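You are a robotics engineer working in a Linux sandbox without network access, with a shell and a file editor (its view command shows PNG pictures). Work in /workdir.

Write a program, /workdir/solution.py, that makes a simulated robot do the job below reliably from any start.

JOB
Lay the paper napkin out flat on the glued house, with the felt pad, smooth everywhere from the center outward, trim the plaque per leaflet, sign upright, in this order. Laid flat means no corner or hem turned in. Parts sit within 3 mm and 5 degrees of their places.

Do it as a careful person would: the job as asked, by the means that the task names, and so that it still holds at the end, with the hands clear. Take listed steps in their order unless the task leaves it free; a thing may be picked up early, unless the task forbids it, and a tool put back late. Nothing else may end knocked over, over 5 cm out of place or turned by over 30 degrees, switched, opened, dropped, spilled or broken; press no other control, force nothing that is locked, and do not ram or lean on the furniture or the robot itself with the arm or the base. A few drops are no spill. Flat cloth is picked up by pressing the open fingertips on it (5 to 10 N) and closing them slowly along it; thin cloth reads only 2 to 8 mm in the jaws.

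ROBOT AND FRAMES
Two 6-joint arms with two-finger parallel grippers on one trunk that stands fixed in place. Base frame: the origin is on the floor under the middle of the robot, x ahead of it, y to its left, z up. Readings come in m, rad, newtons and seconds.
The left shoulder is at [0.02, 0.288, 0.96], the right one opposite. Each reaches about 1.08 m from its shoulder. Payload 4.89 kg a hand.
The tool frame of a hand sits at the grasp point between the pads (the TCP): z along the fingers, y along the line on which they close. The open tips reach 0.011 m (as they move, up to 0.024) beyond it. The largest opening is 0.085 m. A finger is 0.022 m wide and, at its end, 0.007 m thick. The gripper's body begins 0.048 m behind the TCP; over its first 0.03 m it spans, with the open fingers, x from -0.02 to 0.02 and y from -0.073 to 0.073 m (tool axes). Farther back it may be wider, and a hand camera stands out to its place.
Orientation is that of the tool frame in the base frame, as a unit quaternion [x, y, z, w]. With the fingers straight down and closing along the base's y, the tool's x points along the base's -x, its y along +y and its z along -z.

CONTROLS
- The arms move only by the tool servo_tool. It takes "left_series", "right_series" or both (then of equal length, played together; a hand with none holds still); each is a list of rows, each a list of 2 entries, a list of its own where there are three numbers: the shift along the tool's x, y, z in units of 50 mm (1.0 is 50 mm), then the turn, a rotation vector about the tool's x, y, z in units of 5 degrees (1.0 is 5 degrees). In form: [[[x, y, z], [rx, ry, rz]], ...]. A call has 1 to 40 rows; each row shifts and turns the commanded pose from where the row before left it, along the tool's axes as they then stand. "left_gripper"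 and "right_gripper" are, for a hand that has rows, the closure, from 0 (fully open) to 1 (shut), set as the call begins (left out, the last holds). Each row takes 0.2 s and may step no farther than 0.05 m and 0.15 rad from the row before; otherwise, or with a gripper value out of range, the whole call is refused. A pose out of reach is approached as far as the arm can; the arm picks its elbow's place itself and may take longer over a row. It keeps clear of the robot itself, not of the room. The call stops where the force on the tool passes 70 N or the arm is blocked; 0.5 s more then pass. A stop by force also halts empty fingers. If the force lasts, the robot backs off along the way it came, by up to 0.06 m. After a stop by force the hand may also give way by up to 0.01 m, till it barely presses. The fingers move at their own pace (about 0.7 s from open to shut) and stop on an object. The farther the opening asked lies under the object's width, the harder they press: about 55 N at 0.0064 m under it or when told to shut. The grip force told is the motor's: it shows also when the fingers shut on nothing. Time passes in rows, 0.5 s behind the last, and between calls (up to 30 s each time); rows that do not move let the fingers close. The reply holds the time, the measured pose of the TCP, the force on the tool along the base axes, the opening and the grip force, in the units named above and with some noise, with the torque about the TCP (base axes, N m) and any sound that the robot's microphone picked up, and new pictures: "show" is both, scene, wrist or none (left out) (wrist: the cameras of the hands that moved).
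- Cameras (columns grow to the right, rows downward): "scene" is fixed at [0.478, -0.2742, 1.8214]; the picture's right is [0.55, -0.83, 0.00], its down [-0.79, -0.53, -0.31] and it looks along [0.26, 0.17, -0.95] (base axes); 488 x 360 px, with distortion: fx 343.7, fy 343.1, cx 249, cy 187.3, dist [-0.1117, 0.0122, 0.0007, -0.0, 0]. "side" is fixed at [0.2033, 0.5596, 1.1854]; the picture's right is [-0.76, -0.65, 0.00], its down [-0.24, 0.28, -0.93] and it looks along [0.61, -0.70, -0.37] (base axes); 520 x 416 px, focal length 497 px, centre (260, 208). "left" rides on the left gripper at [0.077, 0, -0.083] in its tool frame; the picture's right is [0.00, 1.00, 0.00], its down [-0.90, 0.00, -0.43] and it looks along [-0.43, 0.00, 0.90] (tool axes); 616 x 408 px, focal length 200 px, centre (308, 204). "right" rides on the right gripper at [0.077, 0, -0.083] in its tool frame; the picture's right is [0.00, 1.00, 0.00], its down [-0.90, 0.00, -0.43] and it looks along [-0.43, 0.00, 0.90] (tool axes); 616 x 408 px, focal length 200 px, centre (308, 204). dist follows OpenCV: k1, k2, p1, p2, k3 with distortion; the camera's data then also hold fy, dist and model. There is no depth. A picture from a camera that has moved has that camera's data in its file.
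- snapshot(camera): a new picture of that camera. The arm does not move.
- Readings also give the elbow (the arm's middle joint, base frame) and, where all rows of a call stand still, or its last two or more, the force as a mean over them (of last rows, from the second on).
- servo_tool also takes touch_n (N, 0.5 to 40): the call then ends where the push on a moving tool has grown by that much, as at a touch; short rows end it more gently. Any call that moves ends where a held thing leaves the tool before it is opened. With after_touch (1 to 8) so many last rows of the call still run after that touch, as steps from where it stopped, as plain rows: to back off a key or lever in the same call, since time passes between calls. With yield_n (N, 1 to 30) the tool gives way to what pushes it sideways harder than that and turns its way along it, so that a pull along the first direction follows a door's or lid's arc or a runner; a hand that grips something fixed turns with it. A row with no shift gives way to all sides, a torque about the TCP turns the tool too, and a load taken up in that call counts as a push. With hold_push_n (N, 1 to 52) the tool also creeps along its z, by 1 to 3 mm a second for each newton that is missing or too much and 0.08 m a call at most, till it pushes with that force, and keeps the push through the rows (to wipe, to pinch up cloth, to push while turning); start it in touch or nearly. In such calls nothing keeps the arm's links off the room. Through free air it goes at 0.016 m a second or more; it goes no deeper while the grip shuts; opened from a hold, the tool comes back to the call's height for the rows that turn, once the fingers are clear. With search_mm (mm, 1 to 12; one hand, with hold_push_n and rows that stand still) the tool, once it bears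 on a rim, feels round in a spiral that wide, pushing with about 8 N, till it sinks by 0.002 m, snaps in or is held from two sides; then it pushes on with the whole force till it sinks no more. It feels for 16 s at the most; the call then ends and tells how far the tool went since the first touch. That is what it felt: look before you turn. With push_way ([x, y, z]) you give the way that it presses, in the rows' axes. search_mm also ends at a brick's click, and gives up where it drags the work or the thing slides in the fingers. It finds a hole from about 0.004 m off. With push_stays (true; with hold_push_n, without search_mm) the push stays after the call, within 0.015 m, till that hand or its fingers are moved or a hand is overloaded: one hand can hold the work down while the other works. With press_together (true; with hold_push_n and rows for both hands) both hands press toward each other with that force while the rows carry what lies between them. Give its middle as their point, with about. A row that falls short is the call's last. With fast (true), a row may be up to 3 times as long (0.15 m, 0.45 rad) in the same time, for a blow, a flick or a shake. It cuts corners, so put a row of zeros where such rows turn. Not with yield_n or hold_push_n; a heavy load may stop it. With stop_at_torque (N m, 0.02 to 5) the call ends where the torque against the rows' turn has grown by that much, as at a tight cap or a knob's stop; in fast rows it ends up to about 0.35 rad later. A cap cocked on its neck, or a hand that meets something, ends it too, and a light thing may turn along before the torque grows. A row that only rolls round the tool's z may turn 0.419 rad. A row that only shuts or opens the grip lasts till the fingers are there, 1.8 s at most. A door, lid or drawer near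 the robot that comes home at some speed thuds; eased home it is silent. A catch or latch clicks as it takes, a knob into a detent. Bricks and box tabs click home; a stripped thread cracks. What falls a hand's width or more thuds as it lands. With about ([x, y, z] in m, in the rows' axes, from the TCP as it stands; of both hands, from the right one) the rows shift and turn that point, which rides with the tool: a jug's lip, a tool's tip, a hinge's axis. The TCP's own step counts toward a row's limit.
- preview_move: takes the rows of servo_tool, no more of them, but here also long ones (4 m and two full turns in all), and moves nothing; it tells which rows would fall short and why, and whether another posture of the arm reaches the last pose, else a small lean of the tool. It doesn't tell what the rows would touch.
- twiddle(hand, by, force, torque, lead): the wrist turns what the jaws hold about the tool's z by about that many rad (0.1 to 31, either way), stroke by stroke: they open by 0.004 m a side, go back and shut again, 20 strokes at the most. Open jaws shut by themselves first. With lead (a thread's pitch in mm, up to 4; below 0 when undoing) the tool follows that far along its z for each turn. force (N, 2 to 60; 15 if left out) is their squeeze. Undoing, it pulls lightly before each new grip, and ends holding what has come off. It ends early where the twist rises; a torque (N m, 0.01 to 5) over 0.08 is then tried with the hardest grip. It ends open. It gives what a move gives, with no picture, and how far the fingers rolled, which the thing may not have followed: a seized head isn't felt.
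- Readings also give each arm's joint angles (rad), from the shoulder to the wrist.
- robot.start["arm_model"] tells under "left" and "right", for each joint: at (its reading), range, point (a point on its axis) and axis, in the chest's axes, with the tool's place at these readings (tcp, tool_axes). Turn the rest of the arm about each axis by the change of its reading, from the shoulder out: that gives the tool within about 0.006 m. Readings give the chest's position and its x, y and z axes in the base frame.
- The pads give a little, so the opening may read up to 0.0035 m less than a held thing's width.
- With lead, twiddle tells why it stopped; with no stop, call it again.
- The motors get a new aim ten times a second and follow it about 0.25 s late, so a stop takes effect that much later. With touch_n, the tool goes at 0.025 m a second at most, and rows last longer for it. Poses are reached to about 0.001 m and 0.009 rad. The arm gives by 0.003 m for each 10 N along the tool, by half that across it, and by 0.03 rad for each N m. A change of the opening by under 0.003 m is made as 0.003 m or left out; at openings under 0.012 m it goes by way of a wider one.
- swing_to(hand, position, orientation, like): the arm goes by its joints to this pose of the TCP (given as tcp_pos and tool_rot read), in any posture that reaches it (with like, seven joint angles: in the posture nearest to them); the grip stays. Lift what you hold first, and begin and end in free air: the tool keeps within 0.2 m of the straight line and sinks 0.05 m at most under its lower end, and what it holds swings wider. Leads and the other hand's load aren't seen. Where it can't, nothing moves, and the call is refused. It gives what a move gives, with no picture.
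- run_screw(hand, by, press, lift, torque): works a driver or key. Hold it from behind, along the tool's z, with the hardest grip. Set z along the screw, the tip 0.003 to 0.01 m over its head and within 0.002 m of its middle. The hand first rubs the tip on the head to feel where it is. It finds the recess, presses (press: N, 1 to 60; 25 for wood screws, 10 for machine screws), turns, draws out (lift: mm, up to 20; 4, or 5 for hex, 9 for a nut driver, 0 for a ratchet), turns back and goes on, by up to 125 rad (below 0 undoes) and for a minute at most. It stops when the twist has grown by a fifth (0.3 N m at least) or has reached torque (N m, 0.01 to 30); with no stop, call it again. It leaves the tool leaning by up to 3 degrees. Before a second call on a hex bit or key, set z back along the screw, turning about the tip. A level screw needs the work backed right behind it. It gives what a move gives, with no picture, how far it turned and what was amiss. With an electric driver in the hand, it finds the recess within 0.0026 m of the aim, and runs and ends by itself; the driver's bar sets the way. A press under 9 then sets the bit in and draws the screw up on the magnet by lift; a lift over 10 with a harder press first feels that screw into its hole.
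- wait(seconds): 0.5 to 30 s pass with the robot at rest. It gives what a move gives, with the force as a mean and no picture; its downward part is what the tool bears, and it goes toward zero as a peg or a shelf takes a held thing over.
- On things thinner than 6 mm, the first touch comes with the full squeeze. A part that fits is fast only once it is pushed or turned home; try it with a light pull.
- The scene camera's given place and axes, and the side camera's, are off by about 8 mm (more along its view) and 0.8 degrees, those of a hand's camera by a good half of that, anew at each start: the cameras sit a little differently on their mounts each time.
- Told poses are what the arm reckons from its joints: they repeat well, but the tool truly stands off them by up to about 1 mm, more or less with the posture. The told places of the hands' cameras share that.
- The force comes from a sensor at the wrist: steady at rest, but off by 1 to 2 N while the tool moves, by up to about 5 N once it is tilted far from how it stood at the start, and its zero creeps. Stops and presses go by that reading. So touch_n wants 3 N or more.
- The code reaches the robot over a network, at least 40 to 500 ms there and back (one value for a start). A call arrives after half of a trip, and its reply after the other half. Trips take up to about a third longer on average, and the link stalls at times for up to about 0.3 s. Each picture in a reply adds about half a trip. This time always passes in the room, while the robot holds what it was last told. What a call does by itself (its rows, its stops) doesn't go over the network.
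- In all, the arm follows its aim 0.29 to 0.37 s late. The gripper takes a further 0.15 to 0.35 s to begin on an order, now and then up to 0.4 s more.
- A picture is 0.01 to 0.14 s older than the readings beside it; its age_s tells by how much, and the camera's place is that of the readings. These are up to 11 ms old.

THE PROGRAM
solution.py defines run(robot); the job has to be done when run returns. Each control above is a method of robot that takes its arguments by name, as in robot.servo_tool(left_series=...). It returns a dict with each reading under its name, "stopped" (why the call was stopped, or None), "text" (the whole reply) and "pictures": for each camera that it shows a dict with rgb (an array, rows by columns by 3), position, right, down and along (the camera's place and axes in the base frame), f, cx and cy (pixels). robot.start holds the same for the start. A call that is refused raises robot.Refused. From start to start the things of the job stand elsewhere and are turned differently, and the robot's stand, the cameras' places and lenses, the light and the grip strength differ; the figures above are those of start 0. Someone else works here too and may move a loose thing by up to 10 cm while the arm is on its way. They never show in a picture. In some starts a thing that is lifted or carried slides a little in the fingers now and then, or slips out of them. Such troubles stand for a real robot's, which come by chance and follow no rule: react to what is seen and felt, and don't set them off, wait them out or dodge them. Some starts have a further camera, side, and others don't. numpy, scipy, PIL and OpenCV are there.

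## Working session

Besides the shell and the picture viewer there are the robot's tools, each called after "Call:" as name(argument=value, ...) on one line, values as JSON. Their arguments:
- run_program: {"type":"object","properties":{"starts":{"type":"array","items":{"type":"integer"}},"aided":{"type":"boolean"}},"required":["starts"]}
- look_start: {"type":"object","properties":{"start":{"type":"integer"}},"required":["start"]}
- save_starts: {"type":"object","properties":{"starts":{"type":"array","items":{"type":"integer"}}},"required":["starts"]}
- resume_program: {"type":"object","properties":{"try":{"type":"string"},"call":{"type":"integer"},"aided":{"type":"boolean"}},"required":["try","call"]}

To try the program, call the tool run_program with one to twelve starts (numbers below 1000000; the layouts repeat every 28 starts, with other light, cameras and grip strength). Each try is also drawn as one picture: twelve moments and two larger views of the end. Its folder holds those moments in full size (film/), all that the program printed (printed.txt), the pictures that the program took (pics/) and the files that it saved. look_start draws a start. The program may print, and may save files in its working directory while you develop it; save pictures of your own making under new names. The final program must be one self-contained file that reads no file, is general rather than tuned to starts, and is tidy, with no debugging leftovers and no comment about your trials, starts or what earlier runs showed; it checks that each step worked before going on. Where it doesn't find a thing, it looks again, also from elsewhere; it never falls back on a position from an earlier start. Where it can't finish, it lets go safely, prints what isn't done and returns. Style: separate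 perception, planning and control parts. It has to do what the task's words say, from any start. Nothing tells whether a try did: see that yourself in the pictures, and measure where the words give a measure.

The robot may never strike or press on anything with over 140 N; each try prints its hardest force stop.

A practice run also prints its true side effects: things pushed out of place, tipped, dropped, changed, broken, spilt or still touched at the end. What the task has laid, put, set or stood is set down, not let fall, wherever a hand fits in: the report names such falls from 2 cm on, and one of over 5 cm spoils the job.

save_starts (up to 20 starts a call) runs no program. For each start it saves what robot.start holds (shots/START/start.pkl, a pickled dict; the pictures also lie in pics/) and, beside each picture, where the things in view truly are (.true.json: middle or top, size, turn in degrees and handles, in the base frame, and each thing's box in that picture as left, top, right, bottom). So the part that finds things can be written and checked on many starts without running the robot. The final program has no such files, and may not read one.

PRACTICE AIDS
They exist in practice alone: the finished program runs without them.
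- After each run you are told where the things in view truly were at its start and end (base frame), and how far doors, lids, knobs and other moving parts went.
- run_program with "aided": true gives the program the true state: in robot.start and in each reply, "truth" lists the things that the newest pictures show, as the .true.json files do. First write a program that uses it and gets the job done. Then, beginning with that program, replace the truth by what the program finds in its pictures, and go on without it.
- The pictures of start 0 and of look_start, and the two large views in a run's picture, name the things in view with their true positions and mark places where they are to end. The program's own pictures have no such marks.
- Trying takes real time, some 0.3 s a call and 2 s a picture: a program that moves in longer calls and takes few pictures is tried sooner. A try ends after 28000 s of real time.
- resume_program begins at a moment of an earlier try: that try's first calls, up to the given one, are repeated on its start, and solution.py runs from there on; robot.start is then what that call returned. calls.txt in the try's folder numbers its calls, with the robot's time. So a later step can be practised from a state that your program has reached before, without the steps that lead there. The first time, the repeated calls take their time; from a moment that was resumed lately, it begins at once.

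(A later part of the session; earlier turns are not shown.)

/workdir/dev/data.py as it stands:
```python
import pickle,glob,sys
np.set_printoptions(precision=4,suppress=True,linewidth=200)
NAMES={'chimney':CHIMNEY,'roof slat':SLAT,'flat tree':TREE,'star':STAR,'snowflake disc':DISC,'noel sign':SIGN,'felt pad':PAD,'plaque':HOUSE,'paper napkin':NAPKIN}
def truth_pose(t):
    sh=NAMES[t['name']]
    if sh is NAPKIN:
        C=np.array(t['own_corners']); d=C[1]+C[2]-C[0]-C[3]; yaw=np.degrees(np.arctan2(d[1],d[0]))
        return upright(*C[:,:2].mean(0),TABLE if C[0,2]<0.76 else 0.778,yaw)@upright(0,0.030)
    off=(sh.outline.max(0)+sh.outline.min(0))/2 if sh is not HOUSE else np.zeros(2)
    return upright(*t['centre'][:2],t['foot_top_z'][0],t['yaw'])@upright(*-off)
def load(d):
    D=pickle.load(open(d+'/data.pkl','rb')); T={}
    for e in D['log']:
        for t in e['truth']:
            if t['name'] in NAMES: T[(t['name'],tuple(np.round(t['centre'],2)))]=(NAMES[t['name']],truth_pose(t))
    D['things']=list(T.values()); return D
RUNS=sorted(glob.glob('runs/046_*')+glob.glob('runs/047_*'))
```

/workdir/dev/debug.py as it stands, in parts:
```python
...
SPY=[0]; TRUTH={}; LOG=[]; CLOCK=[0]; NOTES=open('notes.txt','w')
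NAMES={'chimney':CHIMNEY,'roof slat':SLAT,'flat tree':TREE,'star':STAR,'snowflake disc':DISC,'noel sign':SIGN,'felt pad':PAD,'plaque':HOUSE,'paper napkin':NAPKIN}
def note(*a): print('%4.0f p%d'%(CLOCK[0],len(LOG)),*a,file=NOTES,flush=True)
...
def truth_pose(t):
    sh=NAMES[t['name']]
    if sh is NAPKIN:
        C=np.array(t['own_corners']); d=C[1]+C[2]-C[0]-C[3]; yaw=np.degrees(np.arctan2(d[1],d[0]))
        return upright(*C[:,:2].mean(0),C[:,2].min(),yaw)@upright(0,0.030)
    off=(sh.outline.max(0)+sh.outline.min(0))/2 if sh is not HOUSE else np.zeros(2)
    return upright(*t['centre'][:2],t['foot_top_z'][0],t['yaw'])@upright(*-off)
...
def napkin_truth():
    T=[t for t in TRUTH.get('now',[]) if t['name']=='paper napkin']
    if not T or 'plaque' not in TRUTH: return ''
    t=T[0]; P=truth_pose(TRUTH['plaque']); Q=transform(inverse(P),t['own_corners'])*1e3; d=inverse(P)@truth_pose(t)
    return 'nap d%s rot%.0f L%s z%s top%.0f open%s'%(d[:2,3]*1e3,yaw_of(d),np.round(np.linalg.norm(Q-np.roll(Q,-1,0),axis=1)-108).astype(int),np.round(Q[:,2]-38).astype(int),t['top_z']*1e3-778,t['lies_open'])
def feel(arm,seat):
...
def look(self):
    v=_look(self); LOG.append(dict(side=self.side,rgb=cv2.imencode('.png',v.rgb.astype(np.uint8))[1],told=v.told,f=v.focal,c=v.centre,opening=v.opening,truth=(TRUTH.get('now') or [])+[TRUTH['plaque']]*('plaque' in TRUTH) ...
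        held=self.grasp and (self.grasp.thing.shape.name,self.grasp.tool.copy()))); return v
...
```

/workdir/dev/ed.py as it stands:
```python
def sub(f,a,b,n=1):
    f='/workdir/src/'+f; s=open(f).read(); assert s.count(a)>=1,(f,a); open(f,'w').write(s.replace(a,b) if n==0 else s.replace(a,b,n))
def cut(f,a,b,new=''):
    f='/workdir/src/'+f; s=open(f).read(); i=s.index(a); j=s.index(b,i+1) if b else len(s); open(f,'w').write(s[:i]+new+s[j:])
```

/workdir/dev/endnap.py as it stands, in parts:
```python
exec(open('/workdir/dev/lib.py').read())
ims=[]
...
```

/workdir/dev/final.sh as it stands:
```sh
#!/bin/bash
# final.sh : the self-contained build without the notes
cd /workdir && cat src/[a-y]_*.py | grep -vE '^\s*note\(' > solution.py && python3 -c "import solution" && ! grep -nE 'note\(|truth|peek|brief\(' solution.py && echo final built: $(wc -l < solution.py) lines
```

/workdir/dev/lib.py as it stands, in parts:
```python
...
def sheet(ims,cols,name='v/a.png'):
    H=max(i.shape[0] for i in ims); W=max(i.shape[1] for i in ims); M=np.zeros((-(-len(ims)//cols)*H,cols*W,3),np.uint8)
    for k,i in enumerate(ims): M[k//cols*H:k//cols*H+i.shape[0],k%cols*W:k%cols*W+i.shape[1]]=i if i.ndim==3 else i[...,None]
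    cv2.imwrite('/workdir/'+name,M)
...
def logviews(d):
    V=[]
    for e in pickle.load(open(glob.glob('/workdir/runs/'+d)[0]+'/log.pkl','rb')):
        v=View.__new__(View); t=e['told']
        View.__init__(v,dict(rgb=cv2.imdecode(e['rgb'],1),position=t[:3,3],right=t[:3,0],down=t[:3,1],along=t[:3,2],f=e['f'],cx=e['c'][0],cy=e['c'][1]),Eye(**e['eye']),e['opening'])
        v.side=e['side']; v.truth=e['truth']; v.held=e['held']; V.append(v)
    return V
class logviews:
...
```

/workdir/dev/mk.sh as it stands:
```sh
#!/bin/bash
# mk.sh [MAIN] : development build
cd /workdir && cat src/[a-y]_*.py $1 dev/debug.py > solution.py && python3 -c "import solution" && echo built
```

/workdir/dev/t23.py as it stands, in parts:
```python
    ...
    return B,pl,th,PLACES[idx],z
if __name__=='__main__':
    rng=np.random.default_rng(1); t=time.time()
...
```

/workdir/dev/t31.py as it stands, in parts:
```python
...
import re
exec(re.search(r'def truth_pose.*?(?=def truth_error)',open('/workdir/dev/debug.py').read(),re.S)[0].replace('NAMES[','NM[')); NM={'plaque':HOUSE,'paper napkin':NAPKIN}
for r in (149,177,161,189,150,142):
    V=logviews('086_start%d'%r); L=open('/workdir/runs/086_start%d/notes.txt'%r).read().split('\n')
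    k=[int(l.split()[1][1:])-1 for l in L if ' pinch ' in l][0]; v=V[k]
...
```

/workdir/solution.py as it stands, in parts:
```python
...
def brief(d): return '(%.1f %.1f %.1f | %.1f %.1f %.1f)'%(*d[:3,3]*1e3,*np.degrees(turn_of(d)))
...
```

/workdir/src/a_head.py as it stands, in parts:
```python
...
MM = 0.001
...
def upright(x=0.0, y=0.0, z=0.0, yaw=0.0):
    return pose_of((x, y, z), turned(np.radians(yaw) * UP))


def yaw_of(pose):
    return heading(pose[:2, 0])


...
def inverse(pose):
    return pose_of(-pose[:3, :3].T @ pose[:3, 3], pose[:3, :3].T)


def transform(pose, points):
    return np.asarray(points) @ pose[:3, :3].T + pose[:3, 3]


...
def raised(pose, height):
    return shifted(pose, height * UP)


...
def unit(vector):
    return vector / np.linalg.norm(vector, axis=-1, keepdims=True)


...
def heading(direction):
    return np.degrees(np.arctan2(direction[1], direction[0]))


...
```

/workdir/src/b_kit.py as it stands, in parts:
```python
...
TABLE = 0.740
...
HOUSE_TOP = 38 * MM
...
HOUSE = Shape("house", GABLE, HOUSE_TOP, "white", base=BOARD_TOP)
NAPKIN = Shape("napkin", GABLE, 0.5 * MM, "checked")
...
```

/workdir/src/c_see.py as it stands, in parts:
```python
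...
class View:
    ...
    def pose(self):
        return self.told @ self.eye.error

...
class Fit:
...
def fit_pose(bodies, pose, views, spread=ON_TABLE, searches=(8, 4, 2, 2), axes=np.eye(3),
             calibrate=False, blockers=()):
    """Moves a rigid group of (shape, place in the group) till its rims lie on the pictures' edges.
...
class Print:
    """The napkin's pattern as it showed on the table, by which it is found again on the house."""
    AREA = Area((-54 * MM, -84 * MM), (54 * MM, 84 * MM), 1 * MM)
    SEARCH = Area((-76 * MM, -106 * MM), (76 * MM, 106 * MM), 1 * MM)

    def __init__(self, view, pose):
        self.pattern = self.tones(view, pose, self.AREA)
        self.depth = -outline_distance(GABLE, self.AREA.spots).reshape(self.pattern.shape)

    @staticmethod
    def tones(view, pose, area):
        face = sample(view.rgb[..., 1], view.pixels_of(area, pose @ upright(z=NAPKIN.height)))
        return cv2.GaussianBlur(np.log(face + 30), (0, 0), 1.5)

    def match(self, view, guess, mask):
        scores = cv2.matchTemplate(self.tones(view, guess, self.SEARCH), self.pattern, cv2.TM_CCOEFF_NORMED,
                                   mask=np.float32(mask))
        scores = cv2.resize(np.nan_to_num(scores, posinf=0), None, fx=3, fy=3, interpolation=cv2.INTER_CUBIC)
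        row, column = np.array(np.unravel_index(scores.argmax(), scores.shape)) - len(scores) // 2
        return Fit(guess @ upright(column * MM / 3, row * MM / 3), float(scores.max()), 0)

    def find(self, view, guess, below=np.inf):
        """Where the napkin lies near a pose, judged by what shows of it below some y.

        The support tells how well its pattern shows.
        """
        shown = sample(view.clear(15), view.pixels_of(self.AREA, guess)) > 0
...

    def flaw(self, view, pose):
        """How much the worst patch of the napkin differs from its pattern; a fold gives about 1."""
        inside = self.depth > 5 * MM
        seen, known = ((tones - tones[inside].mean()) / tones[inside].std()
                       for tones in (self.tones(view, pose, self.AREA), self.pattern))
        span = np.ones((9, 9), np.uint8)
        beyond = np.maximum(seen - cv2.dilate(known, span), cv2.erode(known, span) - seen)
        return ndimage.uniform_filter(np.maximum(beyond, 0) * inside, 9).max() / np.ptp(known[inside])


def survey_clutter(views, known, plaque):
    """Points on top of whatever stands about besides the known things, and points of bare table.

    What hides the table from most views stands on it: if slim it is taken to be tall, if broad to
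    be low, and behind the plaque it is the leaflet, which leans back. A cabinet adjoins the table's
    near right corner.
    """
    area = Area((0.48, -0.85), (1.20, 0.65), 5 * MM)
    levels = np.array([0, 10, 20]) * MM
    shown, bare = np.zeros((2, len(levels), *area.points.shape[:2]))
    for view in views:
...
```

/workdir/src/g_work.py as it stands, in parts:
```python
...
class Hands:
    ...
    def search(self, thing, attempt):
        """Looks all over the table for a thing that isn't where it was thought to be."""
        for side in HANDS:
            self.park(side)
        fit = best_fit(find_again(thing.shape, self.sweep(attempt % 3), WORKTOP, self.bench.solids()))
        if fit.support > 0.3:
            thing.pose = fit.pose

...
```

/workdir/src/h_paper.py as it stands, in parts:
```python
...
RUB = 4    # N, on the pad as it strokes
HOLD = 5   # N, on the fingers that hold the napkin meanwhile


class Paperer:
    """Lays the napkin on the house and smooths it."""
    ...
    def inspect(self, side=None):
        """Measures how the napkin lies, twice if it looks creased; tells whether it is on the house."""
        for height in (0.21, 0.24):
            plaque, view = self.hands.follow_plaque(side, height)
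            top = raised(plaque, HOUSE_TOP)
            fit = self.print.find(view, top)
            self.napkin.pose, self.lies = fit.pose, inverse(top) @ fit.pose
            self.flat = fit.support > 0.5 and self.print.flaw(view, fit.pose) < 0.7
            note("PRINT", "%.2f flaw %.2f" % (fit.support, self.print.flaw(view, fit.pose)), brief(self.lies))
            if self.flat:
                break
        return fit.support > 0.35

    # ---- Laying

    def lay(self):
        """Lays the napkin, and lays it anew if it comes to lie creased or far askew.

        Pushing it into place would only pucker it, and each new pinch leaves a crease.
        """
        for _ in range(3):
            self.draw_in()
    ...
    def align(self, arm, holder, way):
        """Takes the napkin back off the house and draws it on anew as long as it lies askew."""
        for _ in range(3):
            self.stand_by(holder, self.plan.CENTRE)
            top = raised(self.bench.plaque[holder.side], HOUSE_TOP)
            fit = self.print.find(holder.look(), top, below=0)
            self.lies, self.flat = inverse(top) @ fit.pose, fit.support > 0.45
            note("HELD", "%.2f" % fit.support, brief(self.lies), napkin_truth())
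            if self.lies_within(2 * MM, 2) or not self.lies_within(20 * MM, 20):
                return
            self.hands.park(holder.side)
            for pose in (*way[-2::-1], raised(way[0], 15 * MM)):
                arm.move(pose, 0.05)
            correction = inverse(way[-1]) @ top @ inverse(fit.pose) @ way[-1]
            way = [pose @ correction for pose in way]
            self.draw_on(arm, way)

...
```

```bash
cd /workdir; cat > dev/t30.py <<'E'
exec(open('/workdir/dev/lib.py').read())
import re
note=lambda *a:0
exec(re.search(r'def truth_pose.*?(?=def truth_error)',open('/workdir/dev/debug.py').read(),re.S)[0].replace('NAMES[','NM[')); NM={'plaque':HOUSE,'paper napkin':NAPKIN}
CASES=[]
for d in sorted(glob.glob('/workdir/runs/087*')):
    n=d.split('/')[-1]; V=logviews(n); L=open(d+'/notes.txt').read().split('\n')
    held=[int(l.split()[1][1:])-1 for l in L if ' HELD ' in l][:2]
    first=[int(l.split()[1][1:])-1 for l in L if ' there napkin' in l][0]-1
    k=next(i for i in range(16,first+1) if any(t['name']=='paper napkin' for t in V[i].truth) and np.linalg.norm(V[i].told[:2,3]-np.array([t for t in V[i].truth if t['name']=='paper napkin'][0]['centre'][:2]))<0.08)
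    v=V[k]; T=truth_pose([t for t in v.truth if t['name']=='paper napkin'][0]); T[2,3]=TABLE
    T=fit_pose([(NAPKIN,np.eye(4))],T,[v],searches=(4,2,2)).pose
    P=Print(v,T)
    for h in held:
        v=V[h]; top=raised(truth_pose([t for t in v.truth if t['name']=='plaque'][0]),HOUSE_TOP)
        C=transform(inverse(top),[t for t in v.truth if t['name']=='paper napkin'][0]['own_corners'])
        b=upright(*(C[0]+C[1])[:2]/2,0,heading(C[1]-C[0]))@upright(0,.084)
        CASES.append((n,P,v,top,b))
if __name__=='__main__':
  for z,below in ((0,0),(2.5,0),(2.5,25),(2.5,-20),(1.5,-20)):
    R=[]
    for n,P,v,top,b in CASES:
        f=P.find(v,raised(top,z*MM),below*MM); e=inverse(b)@inverse(top)@f.pose@upright(0,-.012)
        away=unit(transform(inverse(top),v.told[:3,3])[:2]); x=e[:2,3]*1e3+(0,12)
        R.append([f.support*10,*x,-x@away,yaw_of(e)])
    R=np.array(R); print(z,below,R.mean(0).round(1),R.std(0).round(1),R[:,0].min().round(1))
  sheet([CASES[k][2].rgb[...,::-1].astype(np.uint8) for k in (0,1,7,12)],2)
E
python3 dev/t30.py
```

```text
0 0 [ 4.7  0.1 -0.9  1.7 -0.7] [1.2 2.3 2.3 1.6 0.8] 2.5
2.5 0 [ 4.6  1.  -1.6 -0.4 -1. ] [1.3 1.6 2.3 1.9 1.4] 2.4
2.5 25 [ 5.5  0.9 -2.   1.1 -1.1] [0.6 2.9 2.  2.3 2.4] 4.4
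2.5 -20 [ 5.9 -1.   3.7  1.4  3. ] [0.8 5.3 7.8 6.5 8.4] 4.0
1.5 -20 [ 5.9 -1.2  3.6  2.1  3. ] [0.8 5.4 7.7 6.5 8.5] 4.0
```

View /workdir/v/a.png

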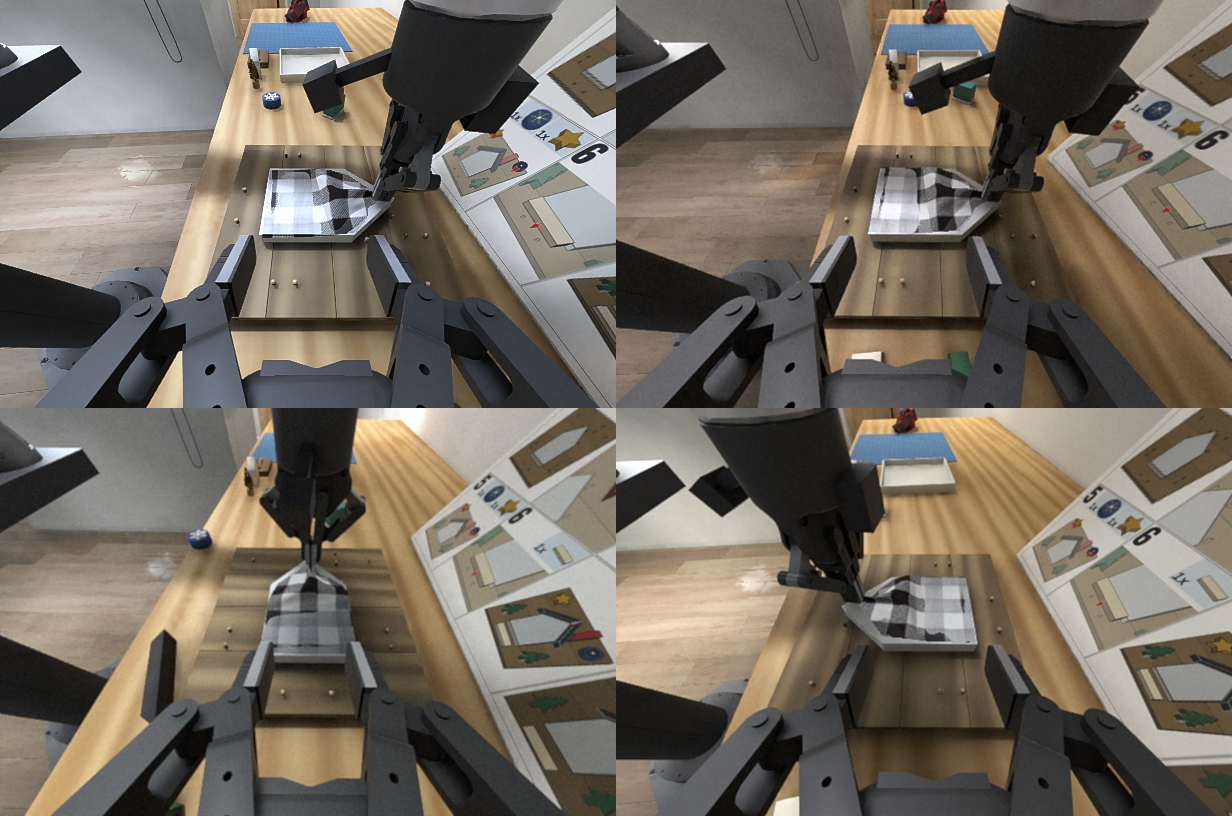

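```bash
cd /workdir; cat > dev/t32.py <<'E'
src=open('/workdir/dev/t30.py').read().split("if __name__")[0]; exec(src)
def norm(t,s):
    d=t-cv2.GaussianBlur(t,(0,0),s); return d/np.sqrt(cv2.GaussianBlur(d*d,(0,0),s)+0.03**2)
def grad(t,s):
    g=np.dstack([cv2.Sobel(t,-1,1,0),cv2.Sobel(t,-1,0,1)])/8; m=(g*g).sum(2)
    return np.float32(g/np.sqrt(cv2.GaussianBlur(m,(0,0),s)+0.004**2)[...,None])
for name,F in (('n8',lambda t:norm(t,8)),('n4',lambda t:norm(t,4)),('g6',lambda t:grad(t,6))):
  def match(self, view, guess, mask):
        scores = cv2.matchTemplate(F(self.tones(view, guess, self.SEARCH)), F(self.pattern), cv2.TM_CCOEFF_NORMED, mask=np.float32(mask))
        scores = cv2.resize(np.nan_to_num(scores, posinf=0), None, fx=3, fy=3, interpolation=cv2.INTER_CUBIC)
        row, column = np.array(np.unravel_index(scores.argmax(), scores.shape)) - len(scores) // 2
        return Fit(guess @ upright(column * MM / 3, row * MM / 3), float(scores.max()), 0)
  Print.match=match
  for z,below in ((0,0),(0,-15),(1,-15)):
    R=[]
    for n,P,v,top,b in CASES:
        f=P.find(v,raised(top,z*MM),below*MM); e=inverse(b)@inverse(top)@f.pose@upright(0,-.012)
        away=unit(transform(inverse(top),v.told[:3,3])[:2]); x=e[:2,3]*1e3+(0,12)
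        R.append([f.support*10,*x,-x@away,yaw_of(e)])
    R=np.array(R); print(name,z,below,R.mean(0).round(1),R.std(0).round(1),R[:,0].min().round(1))
E
python3 dev/t32.py
```

```text
n8 0 0 [ 5.7 -0.  -0.5  0.8 -0.2] [0.7 1.6 1.  1.3 0.8] 4.5
n8 0 -15 [ 6.   0.2 -0.   0.4 -0.3] [0.7 1.5 0.9 1.4 0.9] 4.5
n8 1 -15 [ 5.9  0.5 -0.1 -0.3 -0.3] [0.7 1.2 1.1 1.3 1. ] 4.5
n4 0 0 [ 5.7  0.3 -1.   0.4 -0. ] [0.5 1.4 0.9 1.2 0.7] 4.7
n4 0 -15 [ 6.2  0.4 -0.6  0.2 -0.1] [0.6 1.3 0.8 1.3 0.6] 4.9
n4 1 -15 [ 6.2  0.7 -0.6 -0.6 -0.1] [0.6 1.  0.9 1.1 0.6] 4.9
g6 0 0 [ 6.2  0.2 -0.9  0.4 -0. ] [0.4 1.5 0.9 1.3 0.6] 5.1
g6 0 -15 [ 6.5  0.3 -0.7  0.2 -0. ] [0.7 1.4 0.9 1.3 0.6] 4.8
g6 1 -15 [ 6.4  0.6 -0.7 -0.5 -0.1] [0.7 1.2 0.9 1.4 0.6] 4.7
```

```bash
cd /workdir; python3 - <<'E'
exec(open('dev/ed.py').read())
sub('c_see.py','''    def match(self, view, guess, mask):
        scores = cv2.matchTemplate(self.tones(view, guess, self.SEARCH), self.pattern, cv2.TM_CCOEFF_NORMED,
                                   mask=np.float32(mask))
''','''    @staticmethod
    def evened(tones):
        """The tones with the same contrast everywhere, for the print pales where it lies in the glue."""
        detail = tones - cv2.GaussianBlur(tones, (0, 0), 4)
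        return detail / np.sqrt(cv2.GaussianBlur(detail ** 2, (0, 0), 4) + 0.03 ** 2)

    def match(self, view, guess, mask):
        scores = cv2.matchTemplate(self.evened(self.tones(view, guess, self.SEARCH)), self.evened(self.pattern),
                                   cv2.TM_CCOEFF_NORMED, mask=np.float32(mask))
''')
sub('h_paper.py',"top = raised(self.bench.plaque[holder.side], HOUSE_TOP)\n            fit = self.print.find(holder.look(), top, below=0)","top = self.bench.plaque[holder.side] @ upright(*SETBACK, HOUSE_TOP)\n            fit = self.print.find(holder.look(), top, below=-15 * MM)")
sub('h_paper.py',"fit.support > 0.45\n            note(\"HELD\"","fit.support > 0.4\n            note(\"HELD\"")
sub('h_paper.py',"meanwhile\n\n","meanwhile\nSETBACK = (1 * MM, 1 * MM)  # by which it draws back as the pinch opens\n\n")
E
cat > dev/t33.py <<'E'
exec(open('/workdir/dev/lib.py').read())
import re
note=lambda *a:0
exec(re.search(r'def truth_pose.*?(?=def truth_error)',open('/workdir/dev/debug.py').read(),re.S)[0].replace('NAMES[','NM[')); NM={'plaque':HOUSE,'paper napkin':NAPKIN}
for d in sorted(glob.glob('/workdir/runs/08[2346]*')):
    n=d.split('/')[-1]; V=logviews(n); L=open(d+'/notes.txt').read().split('\n')
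    held=[int(l.split()[1][1:])-1 for l in L if ' PRINT ' in l]
    try:
        first=[int(l.split()[1][1:])-1 for l in L if ' there napkin' in l][0]-1
        k=next(i for i in range(16,first+1) if any(t['name']=='paper napkin' for t in V[i].truth) and np.linalg.norm(V[i].told[:2,3]-np.array([t for t in V[i].truth if t['name']=='paper napkin'][0]['centre'][:2]))<0.08)
    except Exception: continue
    v=V[k]; T=truth_pose([t for t in v.truth if t['name']=='paper napkin'][0]); T[2,3]=TABLE
    T=fit_pose([(NAPKIN,np.eye(4))],T,[v],searches=(4,2,2)).pose
    P=Print(v,T); out=[]
    for h in held[:1]+held[1:][-2:]:
        v=V[h]; top=raised(truth_pose([t for t in v.truth if t['name']=='plaque'][0]),HOUSE_TOP)
        t=[t for t in v.truth if t['name']=='paper napkin'][0]; f=P.find(v,top); e=inverse(truth_pose(t))@f.pose
        out.append('%d%%:s%.0f f%.0f e%.0f'%(t['lies_open']*100,f.support*100,P.flaw(v,f.pose)*100,np.linalg.norm(e[:2,3])*1e3))
    print(n[2]+n[-3:],' '.join(out),end=' | ')
E
timeout 570 python3 dev/t33.py
```

```text
2112 100%:s70 f41 e1 100%:s70 f59 e3 100%:s74 f49 e0 | 2113 100%:s66 f56 e2 100%:s69 f57 e2 100%:s77 f41 e2 | 2114 100%:s70 f56 e1 100%:s72 f56 e3 100%:s73 f46 e2 | 2115 100%:s74 f63 e1 100%:s74 f53 e2 100%:s80 f37 e0 | 2116 100%:s73 f56 e2 100%:s71 f45 e2 100%:s75 f44 e1 | 2117 100%:s63 f59 e1 100%:s62 f49 e1 100%:s64 f34 e1 | 2118 100%:s71 f65 e2 100%:s70 f51 e3 100%:s77 f50 e1 | 2119 100%:s67 f61 e2 100%:s76 f51 e1 100%:s66 f68 e4 | 2120 100%:s71 f53 e4 99%:s67 f59 e4 99%:s69 f56 e1 | 2121 100%:s65 f54 e2 100%:s72 f52 e4 100%:s72 f40 e2 | 2122 100%:s75 f62 e2 78%:s35 f85 e224 78%:s35 f82 e224 | 2123 100%:s72 f49 e2 100%:s70 f46 e2 100%:s75 f35 e2 | 3142 100%:s68 f60 e1 100%:s75 f43 e1 100%:s75 f39 e3 | 3145 100%:s65 f50 e1 21%:s37 f87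 e131 19%:s37 f91 e121 | 3146 100%:s71 f55 e1 85%:s23 f92 e31 85%:s18 f87 e14 | 3147 100%:s67 f53 e1 95%:s44 f77 e1 95%:s43 f73 e1 | 3149 100%:s67 f51 e2 100%:s72 f38 e1 100%:s72 f38 e1 | 3150 100%:s66 f62 e1 100%:s73 f68 e1 99%:s74 f45 e2 | 3161 100%:s58 f47 e3 41%:s32 f84 e570 41%:s34 f100 e538 | 3170 100%:s69 f52 e1 100%:s73 f60 e2 100%:s78 f41 e2 | 3175 100%:s67 f49 e2 95%:s48 f68 e4 95%:s54 f60 e1 | 3177 100%:s72 f55 e1 93%:s36 f84 e4 91%:s42 f66 e5 | 3178 100%:s71 f60 e2 91%:s42 f85 e3 91%:s42 f62 e4 | 3189 100%:s71 f46 e1 47%:s34 f97 e127 47%:s34 f93 e127 | 4141 100%:s71 f55 e1 100%:s59 f66 e1 97%:s50 f66 e1 | 4142 100%:s71 f64 e1 100%:s64 f60 e1 | 4145 100%:s55 f54 e1 98%:s51 f54 e1 95%:s44 f60 e1 | 4146 100%:s71 f54 e1 100%:s63 f59 e1 | 4147 100%:s54 f51 e4 | 4149 100%:s70 f54 e1 100%:s52 f50 e1 100%:s50 f51 e1 | 4150 100%:s52 f61 e1 100%:s52 f53 e3 | 4161 100%:s68 f44 e2 100%:s48 f55 e4 97%:s36 f72 e2 | 4175 100%:s71 f48 e2 100%:s53 f47 e2 79%:s48 f55 e34 | 4178 100%:s54 f61 e1 100%:s46 f49 e1 94%:s36 f64 e8 | 6126 100%:s76 f49 e2 | 6127 100%:s62 f47 e1 | 6137 100%:s57 f49 e1 | 6142 100%:s46 f58 e3 | 6147 100%:s55 f62 e4 | 6149 100%:s65 f50 e0 | 6150 100%:s55 f63 e1 | 6161 100%:s53 f51 e1 86%:s38 f62 e22 | 6177 100%:s54 f54 e2 72%:s25 f80 e11 72%:s25 f80 e24 | 6178 100%:s41 f55 e3 | 6189 100%:s52 f43 e1 | 
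```

```bash
cd /workdir; python3 - <<'E'
exec(open('dev/ed.py').read())
cut('c_see.py','    def flaw(self, view, pose):','\n\ndef survey_clutter','''    def compare(self, view, pose):
        """How well the napkin agrees with its pattern, and how much its worst patch differs.

        Each is about 1 at most: for full agreement, and for a fold.
        """
        inside = self.depth > 5 * MM
        seen, known = ((tones - tones[inside].mean()) / tones[inside].std()
                       for tones in (self.tones(view, pose, self.AREA), self.pattern))
        span = np.ones((9, 9), np.uint8)
        beyond = np.maximum(seen - cv2.dilate(known, span), cv2.erode(known, span) - seen)
        flaw = ndimage.uniform_filter(np.maximum(beyond, 0) * inside, 9).max() / np.ptp(known[inside])
        return (seen * known)[inside].mean(), flaw
''')
E
sed -i "s/out.append('%d%%:s%.0f f%.0f e%.0f'%(t\['lies_open'\]\*100,f.support\*100,P.flaw(v,f.pose)\*100,np.linalg.norm(e\[:2,3\])\*1e3))/ALL.append((t['lies_open'],np.linalg.norm(e[:2,3])*1e3,f.support,*P.compare(v,f.pose)))/; s/    print(n\[2\].*//; s/^import re/import re; ALL=[]/; s/08\[2346\]/08[23467]/" dev/t33.py; cat >> dev/t33.py <<'E'
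A=np.array(ALL); g=A[:,0]>=.99
print('good',g.sum(),np.percentile(A[g,2:],(0,5,50,95,100),axis=0).round(2).T.tolist())
print([tuple(np.round(r*(100,1,100,100,100)).astype(int).tolist()) for r in sorted(A[~g],key=lambda r:-r[0])])
E
timeout 570 python3 dev/t33.py
```

```text
good 96 [[0.41, 0.51, 0.68, 0.76, 0.8], [0.52, 0.61, 0.69, 0.8, 0.84], [0.34, 0.39, 0.53, 0.64, 0.68]]
[(98, 1, 51, 71, 54), (97, 1, 50, 62, 66), (97, 2, 36, 53, 72), (95, 1, 44, 52, 77), (95, 1, 43, 52, 73), (95, 4, 48, 55, 68), (95, 1, 54, 54, 60), (95, 1, 44, 63, 60), (94, 8, 36, 49, 64), (93, 4, 36, 52, 84), (91, 5, 42, 58, 66), (91, 3, 42, 58, 85), (91, 4, 42, 60, 62), (86, 22, 38, 57, 62), (85, 31, 23, 6, 92), (85, 14, 18, 19, 87), (79, 34, 48, 65, 55), (78, 224, 35, 18, 85), (78, 224, 35, 20, 82), (72, 11, 25, 24, 80), (72, 24, 25, 26, 80), (47, 127, 34, 17, 97), (47, 127, 34, 19, 93), (41, 570, 32, 22, 84), (41, 538, 34, 25, 100), (21, 131, 37, 31, 87), (19, 121, 37, 29, 91)]
```

```bash
cd /workdir; python3 - <<'E'
exec(open('dev/ed.py').read())
cut('h_paper.py','            self.flat = fit.support > 0.5 and','    # ---- Laying','''            agreement, flaw = self.print.compare(view, fit.pose)
            self.flat = agreement > 0.45 and flaw < 0.76
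            note("PRINT", "%.2f flaw %.2f" % (agreement, flaw), brief(self.lies))
            if self.flat:
                break
        return agreement > 0.38

''')
E
dev/final.sh; cp solution.py final_1425.py; dev/mk.sh
```

```text
final built: 2419 lines
built
```

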